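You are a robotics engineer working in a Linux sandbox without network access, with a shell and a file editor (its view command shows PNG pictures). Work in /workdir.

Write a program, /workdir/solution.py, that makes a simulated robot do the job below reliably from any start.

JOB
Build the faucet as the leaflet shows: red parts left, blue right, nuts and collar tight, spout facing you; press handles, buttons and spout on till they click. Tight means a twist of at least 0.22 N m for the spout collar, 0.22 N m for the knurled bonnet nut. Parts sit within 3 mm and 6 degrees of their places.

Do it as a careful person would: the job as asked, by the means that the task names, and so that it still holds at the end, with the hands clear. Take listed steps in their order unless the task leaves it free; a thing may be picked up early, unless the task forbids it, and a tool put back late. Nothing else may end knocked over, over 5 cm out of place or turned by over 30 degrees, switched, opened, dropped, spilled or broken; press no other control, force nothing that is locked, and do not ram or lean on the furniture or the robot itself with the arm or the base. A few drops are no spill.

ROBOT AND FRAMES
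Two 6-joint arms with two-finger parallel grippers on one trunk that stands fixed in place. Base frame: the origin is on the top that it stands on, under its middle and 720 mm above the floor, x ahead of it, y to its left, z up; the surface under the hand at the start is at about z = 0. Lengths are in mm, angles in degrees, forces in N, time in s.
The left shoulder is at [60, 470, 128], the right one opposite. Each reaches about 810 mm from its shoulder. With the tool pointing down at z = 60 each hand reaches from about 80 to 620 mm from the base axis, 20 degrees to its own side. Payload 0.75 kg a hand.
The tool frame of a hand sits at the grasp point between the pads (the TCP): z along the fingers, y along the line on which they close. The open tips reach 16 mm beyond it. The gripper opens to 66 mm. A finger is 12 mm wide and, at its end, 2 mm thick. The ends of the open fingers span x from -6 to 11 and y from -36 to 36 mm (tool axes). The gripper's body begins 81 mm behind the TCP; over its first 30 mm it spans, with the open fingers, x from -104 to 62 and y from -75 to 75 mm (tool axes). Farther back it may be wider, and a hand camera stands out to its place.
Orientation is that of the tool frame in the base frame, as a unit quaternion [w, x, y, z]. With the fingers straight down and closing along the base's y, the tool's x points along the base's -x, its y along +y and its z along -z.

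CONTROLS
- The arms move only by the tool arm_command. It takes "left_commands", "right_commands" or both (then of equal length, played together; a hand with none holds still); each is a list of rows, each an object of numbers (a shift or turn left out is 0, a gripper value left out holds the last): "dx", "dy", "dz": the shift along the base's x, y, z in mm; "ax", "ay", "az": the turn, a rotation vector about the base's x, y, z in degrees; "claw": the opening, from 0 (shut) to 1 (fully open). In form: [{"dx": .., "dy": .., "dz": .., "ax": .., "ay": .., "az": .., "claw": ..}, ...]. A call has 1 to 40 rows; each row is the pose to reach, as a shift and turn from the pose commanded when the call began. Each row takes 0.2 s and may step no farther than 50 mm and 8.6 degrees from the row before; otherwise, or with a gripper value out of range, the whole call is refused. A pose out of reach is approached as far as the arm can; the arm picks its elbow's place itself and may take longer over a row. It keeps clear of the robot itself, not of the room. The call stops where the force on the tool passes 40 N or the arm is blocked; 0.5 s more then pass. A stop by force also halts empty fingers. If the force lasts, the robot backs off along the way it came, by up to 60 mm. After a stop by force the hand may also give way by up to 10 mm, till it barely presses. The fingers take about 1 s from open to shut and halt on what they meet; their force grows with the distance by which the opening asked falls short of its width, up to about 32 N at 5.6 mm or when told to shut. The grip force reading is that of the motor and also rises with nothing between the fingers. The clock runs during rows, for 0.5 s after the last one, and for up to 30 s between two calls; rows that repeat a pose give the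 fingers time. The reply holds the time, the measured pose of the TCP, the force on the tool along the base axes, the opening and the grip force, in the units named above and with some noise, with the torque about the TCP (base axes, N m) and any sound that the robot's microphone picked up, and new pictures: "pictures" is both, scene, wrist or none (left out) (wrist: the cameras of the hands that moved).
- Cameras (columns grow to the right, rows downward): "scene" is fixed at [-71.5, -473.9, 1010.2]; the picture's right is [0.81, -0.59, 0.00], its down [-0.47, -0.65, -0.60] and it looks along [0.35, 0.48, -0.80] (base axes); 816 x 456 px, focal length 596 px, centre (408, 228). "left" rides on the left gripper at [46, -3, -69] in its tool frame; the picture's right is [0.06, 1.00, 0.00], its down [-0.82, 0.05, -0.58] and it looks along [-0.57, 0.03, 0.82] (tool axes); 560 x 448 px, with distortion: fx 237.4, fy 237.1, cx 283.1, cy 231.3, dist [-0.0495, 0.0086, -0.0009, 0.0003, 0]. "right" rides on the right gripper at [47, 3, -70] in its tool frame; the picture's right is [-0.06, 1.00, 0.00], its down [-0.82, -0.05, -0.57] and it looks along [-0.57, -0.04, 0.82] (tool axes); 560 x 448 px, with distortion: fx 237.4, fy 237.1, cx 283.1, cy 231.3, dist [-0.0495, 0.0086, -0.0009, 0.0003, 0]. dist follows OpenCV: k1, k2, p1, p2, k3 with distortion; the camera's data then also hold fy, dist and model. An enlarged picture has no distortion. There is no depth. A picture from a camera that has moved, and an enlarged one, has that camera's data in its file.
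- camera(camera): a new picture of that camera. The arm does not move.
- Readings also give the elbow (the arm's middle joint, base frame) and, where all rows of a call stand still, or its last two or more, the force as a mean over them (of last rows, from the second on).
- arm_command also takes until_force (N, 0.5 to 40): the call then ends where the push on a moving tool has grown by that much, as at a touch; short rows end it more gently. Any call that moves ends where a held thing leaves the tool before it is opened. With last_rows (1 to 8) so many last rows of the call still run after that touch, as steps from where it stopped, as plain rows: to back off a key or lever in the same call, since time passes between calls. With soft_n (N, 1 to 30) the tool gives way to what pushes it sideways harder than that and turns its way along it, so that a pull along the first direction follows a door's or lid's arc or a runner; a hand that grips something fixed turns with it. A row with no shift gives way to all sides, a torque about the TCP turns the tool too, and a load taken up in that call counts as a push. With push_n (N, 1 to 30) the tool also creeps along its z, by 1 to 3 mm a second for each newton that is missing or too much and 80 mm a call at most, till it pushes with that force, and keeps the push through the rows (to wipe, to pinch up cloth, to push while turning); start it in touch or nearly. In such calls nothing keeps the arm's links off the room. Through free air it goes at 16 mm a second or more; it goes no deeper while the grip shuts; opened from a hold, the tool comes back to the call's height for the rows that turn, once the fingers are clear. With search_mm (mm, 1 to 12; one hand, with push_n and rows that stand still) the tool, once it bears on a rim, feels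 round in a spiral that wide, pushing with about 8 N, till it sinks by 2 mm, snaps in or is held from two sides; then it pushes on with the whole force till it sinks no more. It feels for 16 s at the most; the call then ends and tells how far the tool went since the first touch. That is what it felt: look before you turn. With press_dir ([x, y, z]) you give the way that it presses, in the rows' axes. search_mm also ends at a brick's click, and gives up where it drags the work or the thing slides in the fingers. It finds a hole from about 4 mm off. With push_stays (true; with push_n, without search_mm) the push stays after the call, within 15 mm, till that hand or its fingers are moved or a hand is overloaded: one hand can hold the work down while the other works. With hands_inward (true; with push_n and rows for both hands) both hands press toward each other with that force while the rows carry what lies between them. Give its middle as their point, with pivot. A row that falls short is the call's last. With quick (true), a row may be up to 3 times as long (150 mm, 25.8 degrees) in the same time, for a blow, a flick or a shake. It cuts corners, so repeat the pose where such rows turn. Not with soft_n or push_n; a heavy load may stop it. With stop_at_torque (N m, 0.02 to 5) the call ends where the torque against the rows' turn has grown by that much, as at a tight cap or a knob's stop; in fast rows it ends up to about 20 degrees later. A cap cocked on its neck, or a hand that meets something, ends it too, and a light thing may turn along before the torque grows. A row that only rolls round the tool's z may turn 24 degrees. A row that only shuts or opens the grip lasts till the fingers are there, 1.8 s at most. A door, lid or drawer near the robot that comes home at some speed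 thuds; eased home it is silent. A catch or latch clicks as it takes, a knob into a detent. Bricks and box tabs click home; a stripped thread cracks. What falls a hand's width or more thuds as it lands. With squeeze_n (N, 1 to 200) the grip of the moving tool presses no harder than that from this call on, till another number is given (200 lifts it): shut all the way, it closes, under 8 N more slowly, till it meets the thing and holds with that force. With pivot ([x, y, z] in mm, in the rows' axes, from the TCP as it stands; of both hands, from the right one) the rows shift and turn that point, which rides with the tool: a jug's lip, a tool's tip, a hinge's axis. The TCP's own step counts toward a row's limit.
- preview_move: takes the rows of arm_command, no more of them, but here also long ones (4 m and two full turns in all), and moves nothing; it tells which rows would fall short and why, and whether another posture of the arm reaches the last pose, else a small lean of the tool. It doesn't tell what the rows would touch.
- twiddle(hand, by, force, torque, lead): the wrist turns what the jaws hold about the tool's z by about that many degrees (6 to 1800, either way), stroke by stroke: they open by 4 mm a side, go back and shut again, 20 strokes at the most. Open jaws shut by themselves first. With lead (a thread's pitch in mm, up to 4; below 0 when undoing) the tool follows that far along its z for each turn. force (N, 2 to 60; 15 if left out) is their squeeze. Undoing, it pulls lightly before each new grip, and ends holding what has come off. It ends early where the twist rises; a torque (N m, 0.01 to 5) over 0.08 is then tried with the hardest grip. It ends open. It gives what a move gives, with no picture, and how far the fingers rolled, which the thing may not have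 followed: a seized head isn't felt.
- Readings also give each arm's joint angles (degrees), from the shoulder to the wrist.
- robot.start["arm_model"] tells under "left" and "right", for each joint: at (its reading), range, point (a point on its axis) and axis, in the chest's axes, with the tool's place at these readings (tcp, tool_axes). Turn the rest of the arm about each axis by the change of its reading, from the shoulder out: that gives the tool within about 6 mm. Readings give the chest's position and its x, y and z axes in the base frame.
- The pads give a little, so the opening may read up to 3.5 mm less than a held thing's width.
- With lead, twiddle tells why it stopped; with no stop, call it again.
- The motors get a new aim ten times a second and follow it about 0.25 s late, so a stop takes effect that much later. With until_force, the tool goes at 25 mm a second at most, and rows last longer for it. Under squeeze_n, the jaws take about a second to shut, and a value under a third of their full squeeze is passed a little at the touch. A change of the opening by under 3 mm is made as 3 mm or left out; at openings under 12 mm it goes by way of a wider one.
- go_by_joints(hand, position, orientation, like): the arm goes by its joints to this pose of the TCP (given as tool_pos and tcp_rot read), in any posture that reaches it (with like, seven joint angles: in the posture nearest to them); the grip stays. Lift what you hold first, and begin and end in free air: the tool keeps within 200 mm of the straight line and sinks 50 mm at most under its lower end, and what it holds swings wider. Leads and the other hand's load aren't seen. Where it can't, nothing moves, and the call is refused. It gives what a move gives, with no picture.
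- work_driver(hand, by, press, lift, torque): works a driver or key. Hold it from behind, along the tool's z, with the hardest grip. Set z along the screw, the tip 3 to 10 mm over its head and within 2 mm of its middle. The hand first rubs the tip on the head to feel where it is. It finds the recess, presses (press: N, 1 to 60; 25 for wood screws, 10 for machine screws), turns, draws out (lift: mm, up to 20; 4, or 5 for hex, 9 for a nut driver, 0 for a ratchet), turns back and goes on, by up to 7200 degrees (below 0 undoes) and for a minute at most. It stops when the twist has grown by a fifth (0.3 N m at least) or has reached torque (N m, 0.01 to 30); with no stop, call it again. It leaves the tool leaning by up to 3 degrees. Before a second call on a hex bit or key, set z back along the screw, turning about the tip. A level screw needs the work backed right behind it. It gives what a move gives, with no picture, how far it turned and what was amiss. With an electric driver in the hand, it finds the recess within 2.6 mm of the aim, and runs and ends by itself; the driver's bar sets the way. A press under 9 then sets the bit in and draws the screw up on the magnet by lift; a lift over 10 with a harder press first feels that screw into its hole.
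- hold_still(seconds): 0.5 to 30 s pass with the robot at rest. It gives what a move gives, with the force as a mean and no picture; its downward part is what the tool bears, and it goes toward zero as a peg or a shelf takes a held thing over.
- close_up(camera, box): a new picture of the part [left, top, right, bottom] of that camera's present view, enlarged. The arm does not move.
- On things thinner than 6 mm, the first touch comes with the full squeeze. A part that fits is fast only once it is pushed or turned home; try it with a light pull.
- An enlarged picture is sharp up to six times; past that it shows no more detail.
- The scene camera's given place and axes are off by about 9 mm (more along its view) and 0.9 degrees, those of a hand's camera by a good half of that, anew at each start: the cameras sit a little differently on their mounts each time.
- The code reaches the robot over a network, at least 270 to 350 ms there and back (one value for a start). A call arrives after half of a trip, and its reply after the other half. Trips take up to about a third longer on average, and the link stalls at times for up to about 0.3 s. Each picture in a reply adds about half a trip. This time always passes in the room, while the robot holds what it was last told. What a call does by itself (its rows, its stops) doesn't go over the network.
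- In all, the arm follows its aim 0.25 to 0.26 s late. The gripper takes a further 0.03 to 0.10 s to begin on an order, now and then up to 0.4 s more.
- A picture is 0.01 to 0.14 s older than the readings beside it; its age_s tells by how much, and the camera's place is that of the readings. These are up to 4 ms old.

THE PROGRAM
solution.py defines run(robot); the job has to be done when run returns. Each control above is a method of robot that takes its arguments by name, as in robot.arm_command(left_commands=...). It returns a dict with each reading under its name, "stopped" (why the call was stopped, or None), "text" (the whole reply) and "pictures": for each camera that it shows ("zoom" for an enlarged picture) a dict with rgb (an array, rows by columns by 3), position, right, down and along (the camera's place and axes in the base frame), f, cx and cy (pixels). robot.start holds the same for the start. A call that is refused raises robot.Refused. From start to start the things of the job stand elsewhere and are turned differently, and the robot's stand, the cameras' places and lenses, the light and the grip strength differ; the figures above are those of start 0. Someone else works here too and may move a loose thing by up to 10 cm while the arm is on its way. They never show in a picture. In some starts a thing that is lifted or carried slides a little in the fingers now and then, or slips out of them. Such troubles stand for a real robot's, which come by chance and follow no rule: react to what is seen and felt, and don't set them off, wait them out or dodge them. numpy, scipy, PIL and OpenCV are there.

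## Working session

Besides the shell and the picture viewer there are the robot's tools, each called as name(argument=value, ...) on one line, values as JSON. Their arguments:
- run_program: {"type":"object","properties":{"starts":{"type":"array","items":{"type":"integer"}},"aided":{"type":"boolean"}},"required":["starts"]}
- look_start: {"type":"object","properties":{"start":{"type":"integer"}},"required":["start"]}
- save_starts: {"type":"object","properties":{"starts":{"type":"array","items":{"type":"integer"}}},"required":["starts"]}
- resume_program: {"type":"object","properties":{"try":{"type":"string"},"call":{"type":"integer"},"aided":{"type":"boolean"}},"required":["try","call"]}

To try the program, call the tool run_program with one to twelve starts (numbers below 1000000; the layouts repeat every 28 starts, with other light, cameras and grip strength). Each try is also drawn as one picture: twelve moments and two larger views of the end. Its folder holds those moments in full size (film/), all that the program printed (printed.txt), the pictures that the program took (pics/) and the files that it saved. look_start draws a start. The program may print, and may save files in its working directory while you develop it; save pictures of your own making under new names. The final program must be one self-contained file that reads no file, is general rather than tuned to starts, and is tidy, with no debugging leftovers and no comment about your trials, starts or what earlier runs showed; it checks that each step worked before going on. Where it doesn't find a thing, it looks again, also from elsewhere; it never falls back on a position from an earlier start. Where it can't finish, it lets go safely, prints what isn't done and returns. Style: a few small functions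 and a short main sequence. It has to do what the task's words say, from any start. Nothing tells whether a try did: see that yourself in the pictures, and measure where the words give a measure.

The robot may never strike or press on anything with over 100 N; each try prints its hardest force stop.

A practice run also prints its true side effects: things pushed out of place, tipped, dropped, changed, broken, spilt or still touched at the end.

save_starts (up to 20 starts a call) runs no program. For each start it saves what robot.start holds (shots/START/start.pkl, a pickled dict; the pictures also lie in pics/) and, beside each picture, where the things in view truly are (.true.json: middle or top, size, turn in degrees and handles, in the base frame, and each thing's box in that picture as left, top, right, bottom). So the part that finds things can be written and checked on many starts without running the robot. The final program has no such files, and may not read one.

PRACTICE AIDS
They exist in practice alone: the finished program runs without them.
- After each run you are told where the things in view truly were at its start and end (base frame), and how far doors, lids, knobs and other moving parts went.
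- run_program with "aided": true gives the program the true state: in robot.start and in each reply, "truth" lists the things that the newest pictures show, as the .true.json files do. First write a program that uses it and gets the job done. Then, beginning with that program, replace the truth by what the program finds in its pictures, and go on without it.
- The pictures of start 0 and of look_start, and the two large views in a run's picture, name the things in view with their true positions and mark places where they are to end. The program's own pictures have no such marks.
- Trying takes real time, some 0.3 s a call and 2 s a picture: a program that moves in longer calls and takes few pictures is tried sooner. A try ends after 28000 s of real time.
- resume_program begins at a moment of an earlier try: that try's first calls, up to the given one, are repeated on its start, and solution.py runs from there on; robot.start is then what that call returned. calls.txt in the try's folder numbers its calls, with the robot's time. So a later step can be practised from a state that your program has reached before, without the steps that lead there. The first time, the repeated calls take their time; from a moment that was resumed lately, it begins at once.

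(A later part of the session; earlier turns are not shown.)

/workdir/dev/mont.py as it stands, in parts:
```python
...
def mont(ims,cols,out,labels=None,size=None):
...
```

run_program(starts=[152,153,154,155,156,157,158,159,160,161,162,163])

```text
start 152: the program ran to its end; ended at 2067 s after 897 calls; force stops 0; side effects: none; picture: runs/045_start152/film.png
truly, at the start (base frame, mm): faucet deck plate middle [227.0, 105.0, 6.0], turned 5.0 degrees; red valve cartridge middle [220.0, -464.0, 10.0], turned 105.0 degrees; handle dome middle [494.0, 288.0, 16.0], turned 163.0 degrees; blue valve cartridge middle [298.0, -597.0, 33.0], turned -172.0 degrees; handle dome middle [118.0, 229.0, 16.0], turned 167.0 degrees; spout collar middle [406.0, 193.0, 14.0], turned -146.0 degrees; knurled bonnet nut middle [300.0, 277.0, 10.0], turned 35.0 degrees; cross handle middle [113.0, -309.0, 17.0], turned -115.0 degrees; red index button middle [389.0, -503.0, 9.0], turned -134.0 degrees; knurled bonnet nut middle [242.0, 372.0, 10.0], turned -85.0 degrees; cross handle middle [451.0, -633.0, 17.0], turned -16.0 degrees; blue index button middle [360.0, -530.0, 9.0], turned -152.0 degrees; gooseneck spout middle [462.0, -449.0, 120.0], turned 11.0 degrees; faucet parts block middle [367.0, -411.0, 20.0], turned -79.0 degrees; leaflet middle [558.0, -48.0, 133.0], turned -92.0 degrees
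truly, at the end (base frame, mm): faucet deck plate middle [285.0, -140.0, 56.0], turned -90.0 degrees; red valve cartridge middle [285.0, -40.0, 85.0], turned -6.0 degrees; handle dome middle [285.0, -40.0, 78.0], turned 105.0 degrees; blue valve cartridge middle [285.0, -240.0, 85.0], turned -105.0 degrees; handle dome middle [284.0, -240.0, 78.0], turned -118.0 degrees; spout collar middle [285.0, -140.0, 76.0], turned 170.0 degrees; knurled bonnet nut middle [285.0, -240.0, 73.0], turned 67.0 degrees; cross handle middle [285.0, -40.0, 113.0], turned 180.0 degrees; red index button middle [285.0, -40.0, 132.0], turned -62.0 degrees; cross handle middle [285.0, -240.0, 113.0], turned 90.0 degrees; blue index button middle [285.0, -240.0, 132.0], turned -79.0 degrees; gooseneck spout middle [232.0, -139.0, 173.0], turned -91.0 degrees; faucet parts block middle [367.0, -411.0, 20.0], turned -79.0 degrees
Trying again: the collar is not where it was seen.
Trying again: the red button is not what it seemed.

start 153: the program ran to its end; ended at 1889 s after 809 calls; force stops 0; side effects: none; picture: runs/045_start153/film.png
truly, at the start (base frame, mm): faucet deck plate middle [301.0, 42.0, 6.0], turned -1.0 degrees; red valve cartridge middle [188.0, -331.0, 33.0], turned -93.0 degrees; handle dome middle [275.0, 121.0, 16.0], turned -178.0 degrees; blue valve cartridge middle [232.0, -438.0, 33.0], turned -12.0 degrees; handle dome middle [125.0, -138.0, 16.0], turned 85.0 degrees; spout collar middle [480.0, 169.0, 14.0], turned -150.0 degrees; knurled bonnet nut middle [209.0, 272.0, 10.0], turned 72.0 degrees; red index button middle [242.0, -707.0, 9.0], turned -152.0 degrees; knurled bonnet nut middle [391.0, 201.0, 10.0], turned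 -79.0 degrees; cross handle middle [324.0, -663.0, 17.0], turned -36.0 degrees; blue index button middle [210.0, -578.0, 9.0], turned -149.0 degrees; gooseneck spout middle [405.0, -566.0, 120.0], turned 0.0 degrees; leaflet middle [558.0, -297.0, 133.0], turned -91.0 degrees; faucet parts block middle [320.0, -510.0, 20.0], turned -90.0 degrees
truly, at the end (base frame, mm): faucet deck plate middle [284.0, -240.0, 56.0], turned -90.0 degrees; handle dome middle [286.0, -140.0, 78.0], turned -178.0 degrees; handle dome middle [284.0, -340.0, 78.0], turned 100.0 degrees; spout collar middle [285.0, -240.0, 76.0], turned 163.0 degrees; knurled bonnet nut middle [285.0, -140.0, 73.0], turned 28.0 degrees; cross handle middle [285.0, -140.0, 113.0], turned -90.0 degrees; red index button middle [285.0, -140.0, 132.0], turned -62.0 degrees; knurled bonnet nut middle [285.0, -340.0, 73.0], turned -138.0 degrees; cross handle middle [285.0, -340.0, 113.0], turned 180.0 degrees; blue index button middle [285.0, -340.0, 132.0], turned -15.0 degrees; gooseneck spout middle [232.0, -239.0, 173.0], turned -91.0 degrees; faucet parts block middle [321.0, -509.0, 20.0], turned -90.0 degrees; leaflet middle [558.0, -297.0, 133.0], turned -91.0 degrees

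start 154: the program ran to its end; ended at 2034 s after 897 calls; force stops 0; side effects: none; picture: runs/045_start154/film.png
truly, at the start (base frame, mm): faucet deck plate middle [436.0, 73.0, 6.0], turned -89.0 degrees; red valve cartridge middle [189.0, -147.0, 33.0], turned -155.0 degrees; handle dome middle [466.0, 438.0, 16.0], turned 172.0 degrees; blue valve cartridge middle [155.0, -200.0, 33.0], turned 2.0 degrees; handle dome middle [34.0, 298.0, 16.0], turned 25.0 degrees; spout collar middle [257.0, 241.0, 14.0], turned 32.0 degrees; knurled bonnet nut middle [206.0, 378.0, 10.0], turned -102.0 degrees; cross handle middle [384.0, -548.0, 17.0], turned 4.0 degrees; red index button middle [417.0, 25.0, 21.0], turned -132.0 degrees; knurled bonnet nut middle [395.0, 313.0, 10.0], turned 61.0 degrees; cross handle middle [441.0, -152.0, 17.0], turned 50.0 degrees; blue index button middle [261.0, -235.0, 9.0], turned -143.0 degrees; gooseneck spout middle [459.0, -380.0, 120.0], turned 10.0 degrees; faucet parts block middle [366.0, -339.0, 20.0], turned -80.0 degrees; leaflet middle [625.0, -116.0, 133.0], turned -91.0 degrees
truly, at the end (base frame, mm): faucet deck plate middle [285.0, -40.0, 56.0], turned -90.0 degrees; handle dome middle [285.0, 60.0, 78.0], turned 80.0 degrees; handle dome middle [285.0, -139.0, 78.0], turned 162.0 degrees; spout collar middle [285.0, -40.0, 76.0], turned -11.0 degrees; cross handle middle [285.0, -140.0, 113.0], turned 89.0 degrees; red index button middle [285.0, 60.0, 132.0], turned 1.0 degrees; cross handle middle [285.0, 60.0, 113.0], turned 90.0 degrees; blue index button middle [285.0, -140.0, 132.0], turned -10.0 degrees; gooseneck spout middle [232.0, -42.0, 173.0], turned -88.0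 degrees; faucet parts block middle [370.0, -345.0, 20.0], turned -77.0 degrees
Trying again: the red button is not where it was seen.

start 155: the program ran to its end; ended at 1911 s after 813 calls; force stops 0; side effects: none; picture: runs/045_start155/film.png
truly, at the start (base frame, mm): faucet deck plate middle [415.0, 38.0, 6.0], turned 99.0 degrees; red valve cartridge middle [143.0, -348.0, 33.0], turned -149.0 degrees; handle dome middle [99.0, 156.0, 16.0], turned 137.0 degrees; blue valve cartridge middle [169.0, -102.0, 33.0], turned 127.0 degrees; handle dome middle [497.0, 397.0, 16.0], turned 119.0 degrees; spout collar middle [454.0, 253.0, 14.0], turned 34.0 degrees; knurled bonnet nut middle [298.0, 423.0, 10.0], turned 137.0 degrees; cross handle middle [366.0, -495.0, 17.0], turned 13.0 degrees; red index button middle [149.0, -150.0, 9.0], turned 112.0 degrees; knurled bonnet nut middle [287.0, 266.0, 10.0], turned 38.0 degrees; cross handle middle [495.0, -304.0, 17.0], turned 65.0 degrees; blue index button middle [403.0, -187.0, 9.0], turned -42.0 degrees; gooseneck spout middle [392.0, -372.0, 120.0], turned -4.0 degrees; faucet parts block middle [311.0, -311.0, 20.0], turned -94.0 degrees; leaflet middle [609.0, 10.0, 133.0], turned -90.0 degrees
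truly, at the end (base frame, mm): faucet deck plate middle [286.0, -40.0, 56.0], turned -90.0 degrees; handle dome middle [285.0, -140.0, 78.0], turned -147.0 degrees; handle dome middle [286.0, 60.0, 78.0], turned 42.0 degrees; spout collar middle [285.0, -40.0, 76.0], turned -21.0 degrees; knurled bonnet nut middle [285.0, 60.0, 73.0], turned -36.0 degrees; cross handle middle [285.0, -140.0, 113.0], turned 180.0 degrees; red index button middle [285.0, 60.0, 132.0], turned 112.0 degrees; cross handle middle [285.0, 60.0, 113.0], turned 90.0 degrees; gooseneck spout middle [232.0, -44.0, 173.0], turned -86.0 degrees; faucet parts block middle [312.0, -315.0, 20.0], turned -92.0 degrees

start 156: the program ran to its end; ended at 2134 s after 905 calls; force stops 0; side effects: none; picture: runs/045_start156/film.png
truly, at the start (base frame, mm): faucet deck plate middle [147.0, 170.0, 6.0], turned 69.0 degrees; red valve cartridge middle [181.0, -495.0, 33.0], turned 148.0 degrees; handle dome middle [349.0, 130.0, 16.0], turned 68.0 degrees; blue valve cartridge middle [487.0, -223.0, 33.0], turned -80.0 degrees; handle dome middle [149.0, -71.0, 16.0], turned -24.0 degrees; spout collar middle [472.0, 9.0, 14.0], turned 118.0 degrees; knurled bonnet nut middle [247.0, 364.0, 10.0], turned 68.0 degrees; cross handle middle [411.0, -125.0, 17.0], turned 156.0 degrees; red index button middle [170.0, -146.0, 9.0], turned 29.0 degrees; knurled bonnet nut middle [350.0, 203.0, 10.0], turned 163.0 degrees; cross handle middle [263.0, -482.0, 17.0], turned -18.0 degrees; blue index button middle [476.0, -361.0, 9.0], turned -93.0 degrees; gooseneck spout middle [354.0, -418.0, 120.0], turned 0.0 degrees; faucet parts block middle [269.0, -363.0, 20.0],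 turned -90.0 degrees; leaflet middle [622.0, -72.0, 133.0], turned -90.0 degrees
truly, at the end (base frame, mm): faucet deck plate middle [284.0, -89.0, 56.0], turned -90.0 degrees; handle dome middle [285.0, 11.0, 78.0], turned -150.0 degrees; blue valve cartridge middle [285.0, -190.0, 85.0], turned -89.0 degrees; handle dome middle [285.0, -189.0, 78.0], turned 21.0 degrees; spout collar middle [285.0, -90.0, 76.0], turned 75.0 degrees; cross handle middle [285.0, 10.0, 113.0], turned -180.0 degrees; red index button middle [285.0, 10.0, 132.0], turned 45.0 degrees; knurled bonnet nut middle [285.0, -190.0, 73.0], turned -168.0 degrees; cross handle middle [285.0, -190.0, 113.0], turned -179.0 degrees; blue index button middle [285.0, -190.0, 132.0], turned -48.0 degrees; gooseneck spout middle [232.0, -92.0, 173.0], turned -88.0 degrees; faucet parts block middle [272.0, -371.0, 20.0], turned -85.0 degrees
Trying again: the deck plate was not found.
Trying again: the dome is not where it was seen.

start 157: the program ran to its end; ended at 4753 s after 1874 calls; force stops 1, the hardest at 51 N; side effects: fc block was pushed out of place; picture: runs/045_start157/film.png
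truly, at the start (base frame, mm): faucet deck plate middle [347.0, 60.0, 6.0], turned -1.0 degrees; red valve cartridge middle [144.0, -568.0, 33.0], turned -107.0 degrees; handle dome middle [309.0, 227.0, 16.0], turned 102.0 degrees; blue valve cartridge middle [424.0, -239.0, 33.0], turned -163.0 degrees; handle dome middle [406.0, -152.0, 16.0], turned 129.0 degrees; spout collar middle [431.0, 154.0, 14.0], turned -12.0 degrees; knurled bonnet nut middle [183.0, 201.0, 10.0], turned -170.0 degrees; cross handle middle [211.0, -607.0, 17.0], turned 84.0 degrees; red index button middle [379.0, -625.0, 9.0], turned -40.0 degrees; knurled bonnet nut middle [521.0, 192.0, 10.0], turned -106.0 degrees; cross handle middle [485.0, -425.0, 17.0], turned -134.0 degrees; blue index button middle [342.0, -583.0, 9.0], turned 74.0 degrees; gooseneck spout middle [404.0, -500.0, 120.0], turned 0.0 degrees; faucet parts block middle [319.0, -445.0, 20.0], turned -90.0 degrees; leaflet middle [611.0, -120.0, 133.0], turned -90.0 degrees
truly, at the end (base frame, mm): faucet deck plate middle [285.0, -191.0, 56.0], turned -90.0 degrees; handle dome middle [286.0, -89.0, 78.0], turned 147.0 degrees; handle dome middle [285.0, -291.0, 78.0], turned -156.0 degrees; spout collar middle [285.0, -190.0, 76.0], turned -57.0 degrees; cross handle middle [285.0, -290.0, 113.0], turned 180.0 degrees; red index button middle [285.0, -90.0, 132.0], turned 80.0 degrees; cross handle middle [285.0, -90.0, 113.0], turned -91.0 degrees; blue index button middle [285.0, -290.0, 132.0], turned 58.0 degrees; gooseneck spout middle [307.0, -297.0, 100.0], turned 8.0 degrees; faucet parts block middle [323.0, -399.0, 53.0], turned -63.0 degrees
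Trying again: the right arm was stopped: stopped in row 5 (right hand): the force on the tool passed its limit at 51 N (the readings are from after the stop); the commanded pose is now the measured one.
Trying again: the spout is not where it was seen.
Trying again: the spout was not found.
Trying again: the spout was not found.
Trying again: the spout was not found.
Trying again: the spout cannot be gripped where it seems to be.
Trying again: the spout was not found.
Trying again: the spout was not found.
Trying again: the spout was not found.
Trying again: the spout was not found.
Trying again: the spout was not found.
Trying again: the spout was not found.
Giving up: the spout was not found. Not done: spout.

start 158: the program ran to its end; ended at 1862 s after 821 calls; force stops 0; side effects: none; picture: runs/045_start158/film.png
truly, at the start (base frame, mm): faucet deck plate middle [278.0, 60.0, 6.0], turned -134.0 degrees; red valve cartridge middle [331.0, -434.0, 33.0], turned -46.0 degrees; handle dome middle [452.0, -96.0, 16.0], turned 48.0 degrees; blue valve cartridge middle [192.0, -379.0, 33.0], turned 49.0 degrees; handle dome middle [463.0, 188.0, 16.0], turned 114.0 degrees; spout collar middle [473.0, 79.0, 14.0], turned -36.0 degrees; knurled bonnet nut middle [217.0, 275.0, 10.0], turned -168.0 degrees; cross handle middle [172.0, -729.0, 17.0], turned -145.0 degrees; red index button middle [387.0, -304.0, 9.0], turned -35.0 degrees; knurled bonnet nut middle [292.0, 224.0, 10.0], turned 170.0 degrees; cross handle middle [453.0, -393.0, 17.0], turned -118.0 degrees; blue index button middle [147.0, -568.0, 9.0], turned -152.0 degrees; gooseneck spout middle [368.0, -622.0, 120.0], turned -16.0 degrees; leaflet middle [613.0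, -249.0, 133.0], turned -88.0 degrees; faucet parts block middle [302.0, -544.0, 20.0], turned -106.0 degrees
truly, at the end (base frame, mm): faucet deck plate middle [285.0, -239.0, 56.0], turned -90.0 degrees; handle dome middle [285.0, -340.0, 78.0], turned 78.0 degrees; handle dome middle [286.0, -140.0, 78.0], turned -128.0 degrees; spout collar middle [285.0, -240.0, 76.0], turned -60.0 degrees; knurled bonnet nut middle [285.0, -140.0, 73.0], turned 133.0 degrees; cross handle middle [285.0, -340.0, 113.0], turned 0.0 degrees; red index button middle [285.0, -140.0, 132.0], turned 10.0 degrees; knurled bonnet nut middle [285.0, -340.0, 73.0], turned 112.0 degrees; cross handle middle [285.0, -140.0, 113.0], turned -90.0 degrees; blue index button middle [285.0, -340.0, 132.0], turned -60.0 degrees; gooseneck spout middle [232.0, -239.0, 173.0], turned -91.0 degrees; faucet parts block middle [304.0, -545.0, 20.0], turned -106.0 degrees; leaflet middle [613.0, -249.0, 133.0], turned -88.0 degrees
Trying again: the dome is not between the fingers.

start 159: the program ran to its end; ended at 1874 s after 821 calls; force stops 0; side effects: none; picture: runs/045_start159/film.png
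truly, at the start (base frame, mm): faucet deck plate middle [415.0, 82.0, 6.0], turned 95.0 degrees; red valve cartridge middle [257.0, -504.0, 33.0], turned 8.0 degrees; handle dome middle [506.0, 318.0, 16.0], turned 155.0 degrees; blue valve cartridge middle [446.0, -238.0, 33.0], turned -106.0 degrees; handle dome middle [101.0, 150.0, 16.0], turned -180.0 degrees; spout collar middle [385.0, 280.0, 14.0], turned -18.0 degrees; knurled bonnet nut middle [312.0, 324.0, 10.0], turned -164.0 degrees; cross handle middle [94.0, -119.0, 17.0], turned -88.0 degrees; red index button middle [145.0, -306.0, 9.0], turned -70.0 degrees; knurled bonnet nut middle [244.0, 442.0, 10.0], turned -96.0 degrees; cross handle middle [537.0, -296.0, 17.0], turned -123.0 degrees; gooseneck spout middle [390.0, -385.0, 120.0], turned -2.0 degrees; faucet parts block middle [306.0, -327.0, 20.0], turned -91.0 degrees; leaflet middle [600.0, 5.0, 133.0], turned -96.0 degrees
truly, at the end (base frame, mm): faucet deck plate middle [285.0, -40.0, 56.0], turned -90.0 degrees; handle dome middle [284.0, 60.0, 78.0], turned 81.0 degrees; blue valve cartridge middle [285.0, -140.0, 85.0], turned -114.0 degrees; handle dome middle [286.0, -139.0, 78.0], turned -105.0 degrees; spout collar middle [285.0, -40.0, 76.0], turned -75.0 degrees; knurled bonnet nut middle [285.0, -140.0, 73.0], turned -107.0 degrees; cross handle middle [285.0, 60.0, 113.0], turned -90.0 degrees; red index button middle [285.0, 60.0, 132.0], turned -70.0 degrees; cross handle middle [285.0, -140.0, 113.0], turned 0.0 degrees; blue index button middle [285.0, -140.0, 132.0], turned -102.0 degrees; gooseneck spout middle [232.0, -42.0, 173.0], turned -88.0 degrees; faucet parts block middle [307.0, -330.0, 20.0], turned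 -89.0 degrees
Trying again: the nut is not where it was seen.

start 160: the program ran to its end; ended at 2062 s after 906 calls; force stops 0; side effects: none; picture: runs/045_start160/film.png
truly, at the start (base frame, mm): faucet deck plate middle [235.0, 317.0, 6.0], turned -4.0 degrees; red valve cartridge middle [302.0, -231.0, 33.0], turned 16.0 degrees; handle dome middle [373.0, 157.0, 16.0], turned -122.0 degrees; blue valve cartridge middle [456.0, -163.0, 33.0], turned 69.0 degrees; handle dome middle [210.0, 658.0, 16.0], turned -179.0 degrees; spout collar middle [435.0, 435.0, 14.0], turned 123.0 degrees; knurled bonnet nut middle [215.0, 486.0, 10.0], turned 144.0 degrees; cross handle middle [182.0, -280.0, 17.0], turned 140.0 degrees; red index button middle [288.0, -69.0, 10.0], turned 4.0 degrees; knurled bonnet nut middle [335.0, 511.0, 10.0], turned -161.0 degrees; cross handle middle [299.0, -400.0, 17.0], turned -33.0 degrees; blue index button middle [159.0, -88.0, 9.0], turned 74.0 degrees; gooseneck spout middle [369.0, -193.0, 120.0], turned 3.0 degrees
truly, at the end (base frame, mm): faucet deck plate middle [235.0, 110.0, 56.0], turned -90.0 degrees; red valve cartridge middle [235.0, 210.0, 85.0], turned -142.0 degrees; handle dome middle [235.0, 10.0, 78.0], turned -166.0 degrees; handle dome middle [234.0, 210.0, 78.0], turned 46.0 degrees; spout collar middle [235.0, 110.0, 76.0], turned 19.0 degrees; cross handle middle [235.0, 210.0, 113.0], turned 0.0 degrees; red index button middle [235.0, 210.0, 132.0], turned -14.0 degrees; cross handle middle [235.0, 10.0, 113.0], turned -90.0 degrees; blue index button middle [235.0, 10.0, 132.0], turned 13.0 degrees; gooseneck spout middle [182.0, 109.0, 173.0], turned -89.0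 degrees; leaflet middle [546.0, 141.0, 133.0], turned -95.0 degrees
Trying again: the handle is not where it was seen.

start 161: the program ran to its end; ended at 1829 s after 788 calls; force stops 0; side effects: none; picture: runs/045_start161/film.png
truly, at the start (base frame, mm): faucet deck plate middle [368.0, 204.0, 6.0], turned -17.0 degrees; red valve cartridge middle [135.0, 18.0, 33.0], turned -132.0 degrees; handle dome middle [407.0, -43.0, 16.0], turned -105.0 degrees; blue valve cartridge middle [314.0, -406.0, 33.0], turned -110.0 degrees; handle dome middle [64.0, 132.0, 16.0], turned -97.0 degrees; spout collar middle [508.0, 327.0, 14.0], turned 171.0 degrees; knurled bonnet nut middle [116.0, 348.0, 10.0], turned -92.0 degrees; cross handle middle [397.0, -492.0, 17.0], turned 2.0 degrees; red index button middle [468.0, -29.0, 9.0], turned -87.0 degrees; knurled bonnet nut middle [221.0, 410.0, 10.0], turned -161.0 degrees; cross handle middle [238.0, -515.0, 17.0], turned 71.0 degrees; blue index button middle [322.0, -229.0, 9.0], turned 130.0 degrees; gooseneck spout middle [405.0, -366.0, 120.0], turned 0.0 degrees; faucet parts block middle [320.0, -310.0, 20.0], turned -90.0 degrees; leaflet middle [626.0, 6.0, 133.0], turned -91.0 degrees
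truly, at the end (base frame, mm): faucet deck plate middle [285.0, -40.0, 56.0], turned -90.0 degrees; red valve cartridge middle [285.0, 61.0, 85.0], turned -155.0 degrees; handle dome middle [286.0, -139.0, 78.0], turned -15.0 degrees; handle dome middle [285.0, 60.0, 78.0], turned -112.0 degrees; spout collar middle [285.0, -40.0, 76.0], turned 104.0 degrees; knurled bonnet nut middle [285.0, -140.0, 73.0], turned -73.0 degrees; cross handle middle [285.0, 60.0, 113.0], turned 180.0 degrees; red index button middle [285.0, 60.0, 132.0], turned -72.0 degrees; knurled bonnet nut middle [285.0, 60.0, 73.0], turned -5.0 degrees; cross handle middle [285.0, -140.0, 113.0], turned 90.0 degrees; blue index button middle [285.0, -140.0, 132.0], turned 84.0 degrees; gooseneck spout middle [232.0, -42.0, 173.0], turned -88.0 degrees; faucet parts block middle [319.0, -310.0, 20.0], turned -90.0 degrees

start 162: the program ran to its end; ended at 3213 s after 1309 calls; force stops 0; side effects: fc spout on the floor; picture: runs/045_start162/film.png
truly, at the start (base frame, mm): faucet deck plate middle [421.0, -8.0, 6.0], turned -88.0 degrees; red valve cartridge middle [169.0, -549.0, 33.0], turned -89.0 degrees; handle dome middle [309.0, 137.0, 16.0], turned -86.0 degrees; blue valve cartridge middle [221.0, -605.0, 33.0], turned -66.0 degrees; handle dome middle [271.0, 259.0, 16.0], turned 87.0 degrees; spout collar middle [448.0, 206.0, 14.0], turned -32.0 degrees; knurled bonnet nut middle [123.0, 202.0, 10.0], turned -29.0 degrees; cross handle middle [176.0, -151.0, 17.0], turned 73.0 degrees; red index button middle [403.0, -320.0, 9.0], turned -51.0 degrees; knurled bonnet nut middle [245.0, 388.0, 10.0], turned 45.0 degrees; cross handle middle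 [327.0, -634.0, 17.0], turned 107.0 degrees; blue index button middle [282.0, -324.0, 9.0], turned -173.0 degrees; gooseneck spout middle [448.0, -462.0, 120.0], turned 8.0 degrees; faucet parts block middle [356.0, -419.0, 20.0], turned -82.0 degrees; leaflet middle [599.0, -97.0, 133.0], turned -97.0 degrees
truly, at the end (base frame, mm): faucet deck plate middle [285.0, -139.0, 56.0], turned -90.0 degrees; handle dome middle [285.0, -239.0, 78.0], turned -43.0 degrees; handle dome middle [285.0, -41.0, 78.0], turned 42.0 degrees; spout collar middle [285.0, -140.0, 76.0], turned 7.0 degrees; cross handle middle [285.0, -40.0, 113.0], turned 90.0 degrees; red index button middle [285.0, -40.0, 132.0], turned -80.0 degrees; cross handle middle [285.0, -240.0, 113.0], turned 180.0 degrees; blue index button middle [285.0, -240.0, 132.0], turned -37.0 degrees; faucet parts block middle [355.0, -419.0, 20.0], turned -82.0 degrees
Trying again: the spout is not where it was seen.
Trying again: the spout is not where it was seen.
Trying again: the spout is not where it was seen.
Trying again: the spout is not where it was seen.
Trying again: the spout cannot be gripped where it seems to be.
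Trying again: the spout cannot be gripped where it seems to be.
Trying again: the spout was not found.
Trying again: the spout was not found.
Trying again: the spout was not found.
Trying again: the spout was not found.
Trying again: the spout is not where it was seen.
Giving up: the spout is not where it was seen. Not done: spout.

start 163: the program ran to its end; ended at 1823 s after 803 calls; force stops 0; side effects: none; picture: runs/045_start163/film.png
truly, at the start (base frame, mm): faucet deck plate middle [353.0, 322.0, 6.0], turned 0.0 degrees; red valve cartridge middle [408.0, -31.0, 33.0], turned -175.0 degrees; handle dome middle [362.0, 554.0, 16.0], turned 32.0 degrees; blue valve cartridge middle [409.0, -367.0, 33.0], turned 55.0 degrees; handle dome middle [115.0, 135.0, 16.0], turned -37.0 degrees; spout collar middle [388.0, 432.0, 14.0], turned -174.0 degrees; knurled bonnet nut middle [213.0, 475.0, 10.0], turned -142.0 degrees; cross handle middle [217.0, -317.0, 17.0], turned 80.0 degrees; red index button middle [440.0, 38.0, 9.0], turned -158.0 degrees; knurled bonnet nut middle [298.0, 435.0, 10.0], turned -43.0 degrees; cross handle middle [559.0, -257.0, 17.0], turned 164.0 degrees; blue index button middle [316.0, -342.0, 9.0], turned 82.0 degrees; gooseneck spout middle [359.0, -265.0, 120.0], turned 1.0 degrees; faucet parts block middle [273.0, -211.0, 20.0], turned -89.0 degrees; leaflet middle [595.0, 57.0, 133.0], turned -91.0 degrees
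truly, at the end (base frame, mm): faucet deck plate middle [286.0, 61.0, 56.0], turned -90.0 degrees; handle dome middle [285.0, 160.0, 78.0], turned -73.0 degrees; handle dome middle [285.0, -40.0, 78.0], turned -37.0 degrees; spout collar middle [285.0, 60.0, 76.0], turned 97.0 degrees; cross handle middle [285.0, -40.0, 113.0], turned 90.0 degrees; red index button middle [285.0, 160.0, 132.0], turned -158.0 degrees; cross handle middle [285.0, 160.0, 113.0], turned -90.0 degrees; blue index button middle [285.0, -40.0, 132.0], turned -113.0 degrees; gooseneck spout middle [232.0, 61.0, 173.0], turned -92.0 degrees; faucet parts block middle [273.0, -211.0, 20.0], turned -89.0 degrees
Trying again: the spout is not where it was seen.
```

View /workdir/runs/045_start157/film.png

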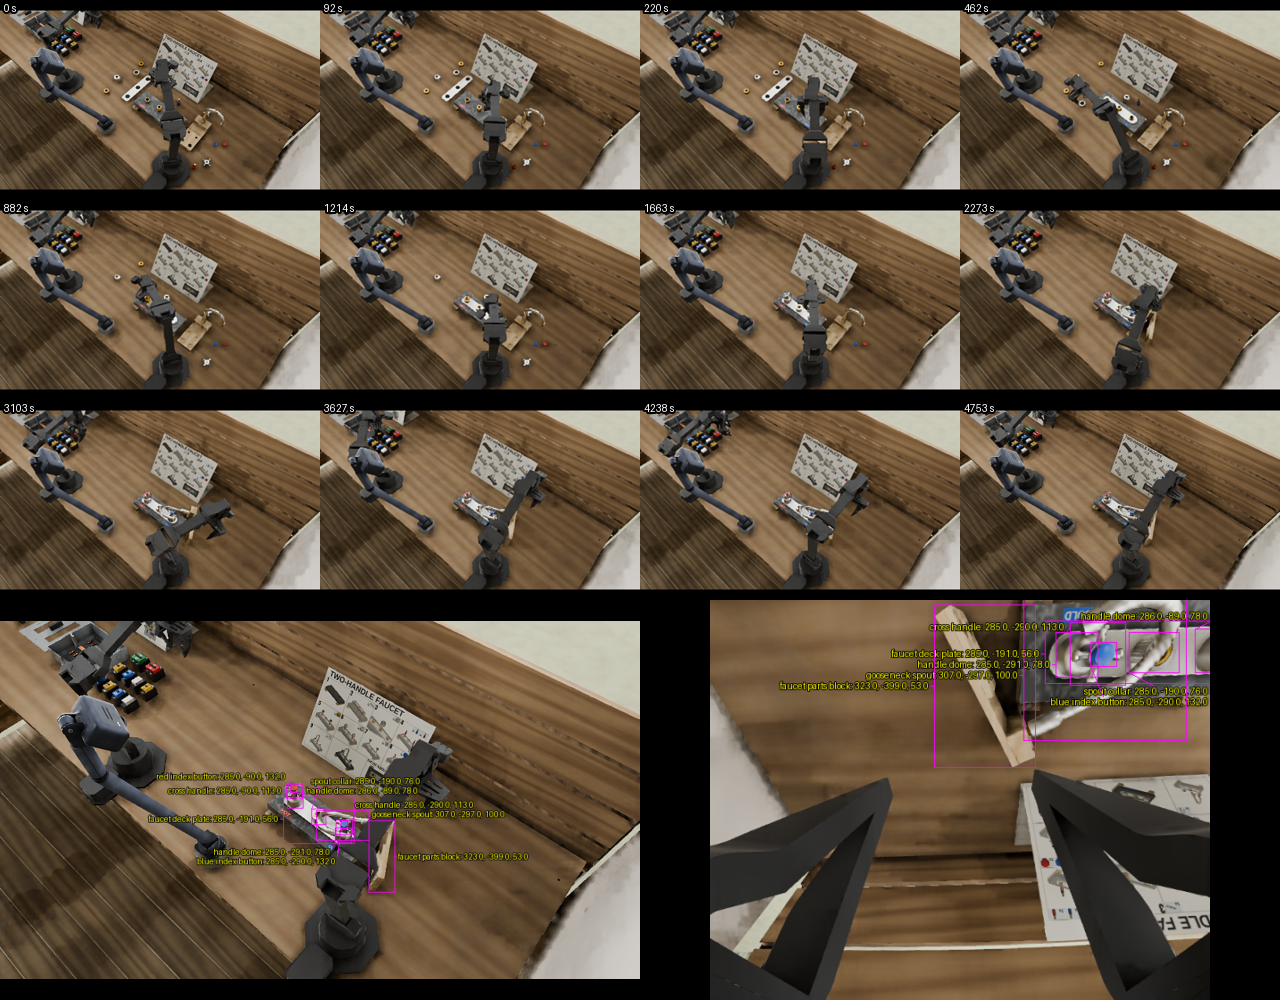

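```bash
cd /workdir; ls runs/045_start157 runs/045_start157/pics | head -30; ls runs/045_start157/pics | wc -l; sed -n 770,860p runs/045_start157/calls.txt | cut -c1-260
```

```text
runs/045_start157:
calls.txt
film
film.png
pics
printed.txt
solution.py

runs/045_start157/pics:
000_left.json
000_left.png
000_right.json
000_right.png
000_scene.json
000_scene.png
002_right.json
002_right.png
005_right.json
005_right.png
008_right.json
008_right.png
010_right.json
010_right.png
014_left.json
014_left.png
016_left.json
016_left.png
020_left.json
020_left.png
024_left.json
1318
770 1780.0 s arm_command
771 1781.8 s arm_command
772 1783.3 s arm_command
773 1783.7 s close_up
774 1785.2 s arm_command
775 1786.7 s arm_command
776 1788.1 s arm_command
777 1790.0 s arm_command
778 1790.3 s close_up
779 1795.3 s arm_command
780 1795.7 s close_up
781 1797.1 s arm_command
782 1798.7 s arm_command
783 1800.2 s arm_command
784 1801.5 s arm_command
785 1803.2 s arm_command
786 1804.8 s arm_command
787 1806.3 s arm_command
788 1807.7 s arm_command
789 1809.6 s arm_command
790 1815.1 s arm_command
791 1817.5 s arm_command
792 1819.0 s arm_command
793 1821.1 s arm_command
794 1822.3 s arm_command
795 1823.4 s arm_command
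796 1825.1 s arm_command
797 1827.9 s arm_command
798 1828.2 s close_up
799 1829.3 s close_up
800 1842.1 s arm_command
801 1843.2 s arm_command
802 1845.8 s arm_command
803 1846.9 s arm_command
804 1849.5 s arm_command
805 1852.2 s arm_command
806 1853.2 s arm_command
807 1856.7 s arm_command
808 1857.7 s arm_command
809 1862.0 s arm_command
810 1863.0 s arm_command
811 1865.4 s arm_command
812 1866.5 s arm_command
813 1869.5 s arm_command
814 1870.6 s arm_command
815 1874.4 s arm_command
816 1875.4 s arm_command
817 1879.6 s arm_command
818 1880.7 s arm_command
819 1887.6 s arm_command
820 1890.0 s arm_command
821 1891.1 s arm_command
822 1898.1 s arm_command
823 1899.8 s arm_command
824 1903.7 s arm_command
825 1904.7 s arm_command
826 1909.8 s arm_command
827 1910.9 s arm_command
828 1915.9 s arm_command
829 1919.1 s arm_command
830 1920.1 s arm_command
831 1923.0 s arm_command
832 1924.1 s arm_command
833 1928.1 s arm_command
834 1929.8 s arm_command
835 1930.9 s arm_command
836 1935.6 s arm_command
837 1936.7 s arm_command
838 1941.2 s arm_command
839 1942.3 s arm_command
840 1943.3 s close_up
841 1946.5 s arm_command
842 1947.7 s arm_command
843 1948.7 s close_up
844 1952.0 s arm_command
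845 1953.1 s arm_command
846 1954.1 s close_up
847 1959.1 s arm_command
848 1960.1 s arm_command
849 1961.4 s close_up
850 1967.6 s arm_command
851 1971.4 s arm_command
852 1972.5 s arm_command
853 1973.7 s close_up
854 1976.8 s arm_command
855 1977.9 s arm_command
856 1979.0 s close_up
857 1982.5 s arm_command
858 1983.6 s arm_command
859 1984.8 s close_up
860 1992.2 s arm_command
```

```bash
cd /workdir; cat dev/mont.py; for s in 157 162; do ls runs/045_start$s/pics/*.png | sed 's/.*\///' | awk -F_ '$1>=750 && $1<=900' | sort -n | tr '\n' ' '; echo; done; cat runs/045_start157/pics/798_*.json | head -40
```

```text
import sys,cv2,numpy as np
def mont(ims,cols,out,labels=None,size=None):
    size=size or ims[0].shape[1::-1]
    r=[]
    for i,im in enumerate(ims):
        k=min(size[0]/im.shape[1],size[1]/im.shape[0])
        t=cv2.resize(im,None,fx=k,fy=k,interpolation=cv2.INTER_AREA if k<1 else cv2.INTER_LINEAR)[:size[1],:size[0]]
        c=np.zeros((size[1],size[0],3),np.uint8); c[:t.shape[0],:t.shape[1]]=t if t.ndim==3 else t[...,None]
        if labels: cv2.putText(c,str(labels[i]),(4,16),0,.5,(0,255,0),1,cv2.LINE_AA)
        r.append(c)
    while len(r)%cols: r.append(np.zeros_like(r[0]))
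    cv2.imwrite(out,np.vstack([np.hstack(r[i:i+cols]) for i in range(0,len(r),cols)])[...,::-1],[1,92])
764_zoom.png 765_zoom.png 769_zoom.png 774_zoom.png 776_zoom.png 794_zoom.png 795_zoom.png 799_zoom.png 804_zoom.png 807_zoom.png 822_zoom.png 823_zoom.png 830_zoom.png 834_zoom.png 839_zoom.png 841_zoom.png 859_zoom.png 860_zoom.png 862_right.png 865_right.png 868_left.png 870_left.png 872_left.png 874_right.png 876_left.png 878_right.png 880_right.png 883_left.png 887_right.png 889_left.png 892_right.png 894_right.png 897_left.png 899_right.png 
751_zoom.png 765_zoom.png 767_zoom.png 771_zoom.png 780_zoom.png 783_zoom.png 793_zoom.png 798_zoom.png 802_zoom.png 810_zoom.png 811_zoom.png 813_zoom.png 815_zoom.png 816_zoom.png 818_zoom.png 821_right.png 824_left.png 827_right.png 828_zoom.png 830_zoom.png 831_zoom.png 833_right.png 834_zoom.png 837_left.png 838_zoom.png 841_right.png 842_zoom.png 845_left.png 846_zoom.png 848_right.png 849_zoom.png 852_right.png 853_zoom.png 857_left.png 858_zoom.png 862_zoom.png 872_zoom.png 875_zoom.png 877_right.png 879_right.png 880_zoom.png 882_zoom.png 883_zoom.png 885_right.png 886_zoom.png 888_right.png 889_zoom.png 892_left.png 893_zoom.png 896_right.png 897_zoom.png 899_left.png 900_zoom.png cat: 'runs/045_start157/pics/798_*.json': No such file or directory
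```

View /workdir/runs/045_start162/film.png

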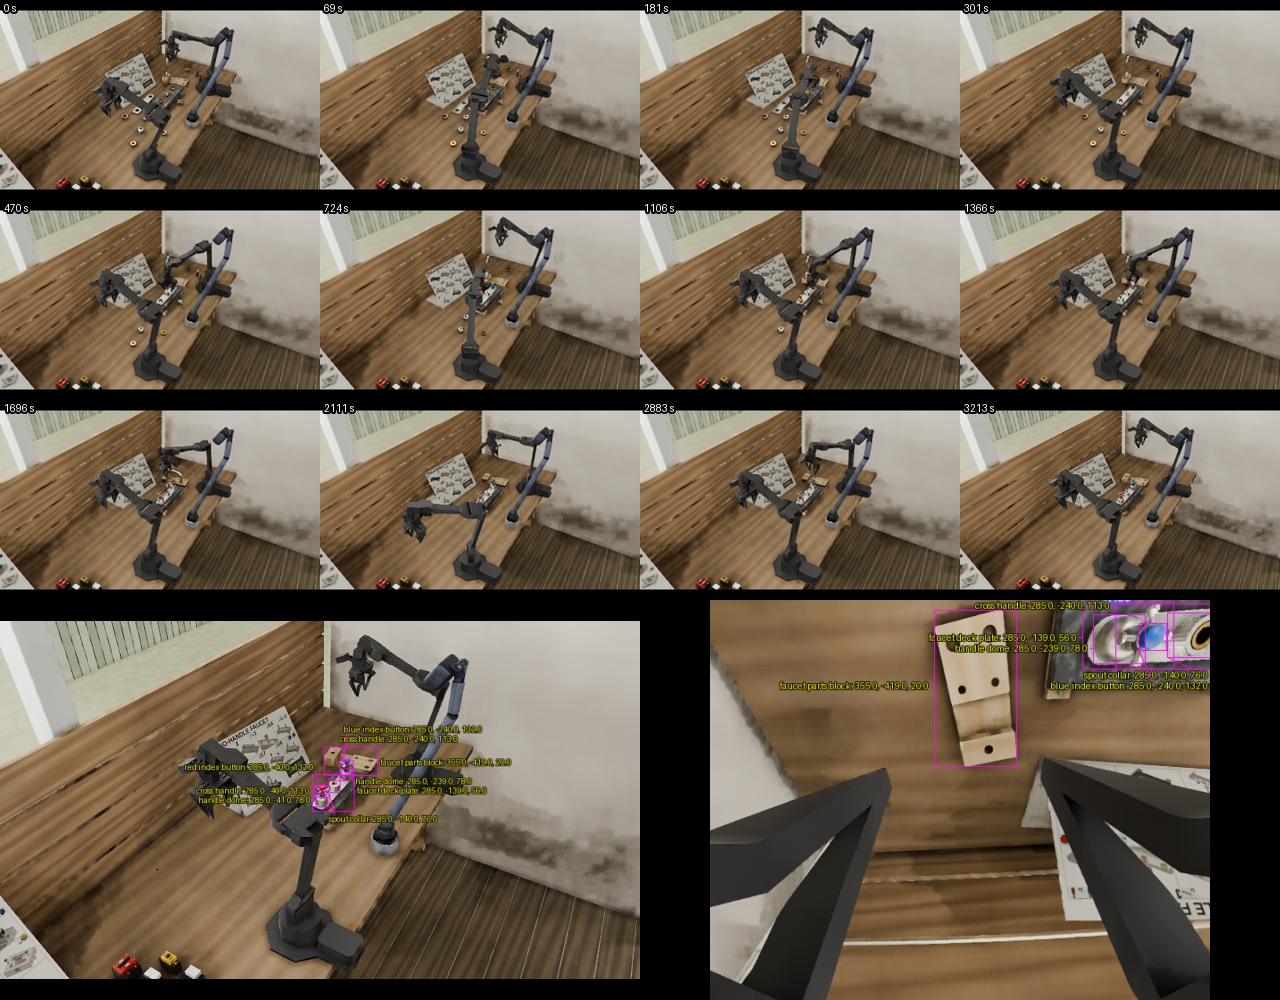

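```bash
cd /workdir; cat > dev/pics.py <<'E'
import sys,glob,cv2
sys.path.insert(0,'/workdir/dev')
from mont import mont
run,start=sys.argv[1].split(':'); a,b=int(sys.argv[2]),int(sys.argv[3])
fs=sorted((int(f.split('/')[-1].split('_')[0]),f) for f in glob.glob(f'/workdir/runs/{int(run):03d}_start{start}/pics/*.png'))
fs=[(n,f) for n,f in fs if a<=n<=b][:20]
mont([cv2.imread(f)[...,::-1] for n,f in fs],4,sys.argv[4] if len(sys.argv)>4 else '/workdir/out/s.jpg',[n for n,f in fs],(400,320))
E
python3 dev/pics.py 45:157 760 862 out/a.jpg; python3 dev/pics.py 45:162 751 834 out/b.jpg; cat runs/045_start157/pics/799_zoom.json; sed -n 750,822p runs/045_start162/calls.txt | tr '\n' ';'
```

```text
{"position": [374.5, -582.4, 111.5], "right": [0.9799, 0.2, -0.0038], "down": [0.1671, -0.8083, 0.5646], "along": [0.1098, -0.5539, -0.8253], "f": 1068.2, "cx": 296.5, "cy": 397.0, "age_s": 0.042}750 1744.8 s close_up;751 1746.1 s close_up;752 1760.1 s arm_command;753 1760.5 s close_up;754 1764.6 s arm_command;755 1764.9 s close_up;756 1765.9 s close_up;757 1778.8 s arm_command;758 1779.2 s close_up;759 1787.6 s arm_command;760 1788.7 s arm_command;761 1791.5 s arm_command;762 1794.0 s arm_command;763 1795.0 s arm_command;764 1798.0 s arm_command;765 1800.0 s arm_command;766 1801.1 s arm_command;767 1801.9 s close_up;768 1805.7 s arm_command;769 1806.0 s close_up;770 1807.1 s close_up;771 1821.6 s arm_command;772 1822.7 s arm_command;773 1823.7 s close_up;774 1827.0 s arm_command;775 1829.5 s arm_command;776 1830.5 s arm_command;777 1831.5 s close_up;778 1835.0 s arm_command;779 1836.9 s arm_command;780 1838.0 s arm_command;781 1839.0 s close_up;782 1841.8 s arm_command;783 1843.5 s arm_command;784 1844.5 s arm_command;785 1845.7 s close_up;786 1848.5 s arm_command;787 1849.5 s arm_command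;788 1850.6 s close_up;789 1857.8 s arm_command;790 1860.8 s arm_command;791 1861.8 s arm_command;792 1862.8 s close_up;793 1870.1 s arm_command;794 1872.3 s arm_command;795 1875.3 s arm_command;796 1876.3 s arm_command;797 1877.4 s close_up;798 1901.3 s arm_command;799 1902.9 s arm_command;800 1903.2 s close_up;801 1905.3 s arm_command;802 1906.9 s arm_command;803 1908.6 s arm_command;804 1909.6 s arm_command;805 1911.0 s arm_command;806 1912.6 s arm_command;807 1913.7 s arm_command;808 1915.1 s arm_command;809 1916.7 s arm_command;810 1917.1 s close_up;811 1923.8 s arm_command;812 1927.6 s arm_command;813 1927.9 s close_up;814 1935.9 s arm_command;815 1937.0 s arm_command;816 1939.6 s arm_command;817 1940.6 s arm_command;818 1941.3 s close_up;819 1945.3 s arm_command;820 1945.6 s close_up;821 1946.8 s close_up;822 1961.9 s arm_command;
```

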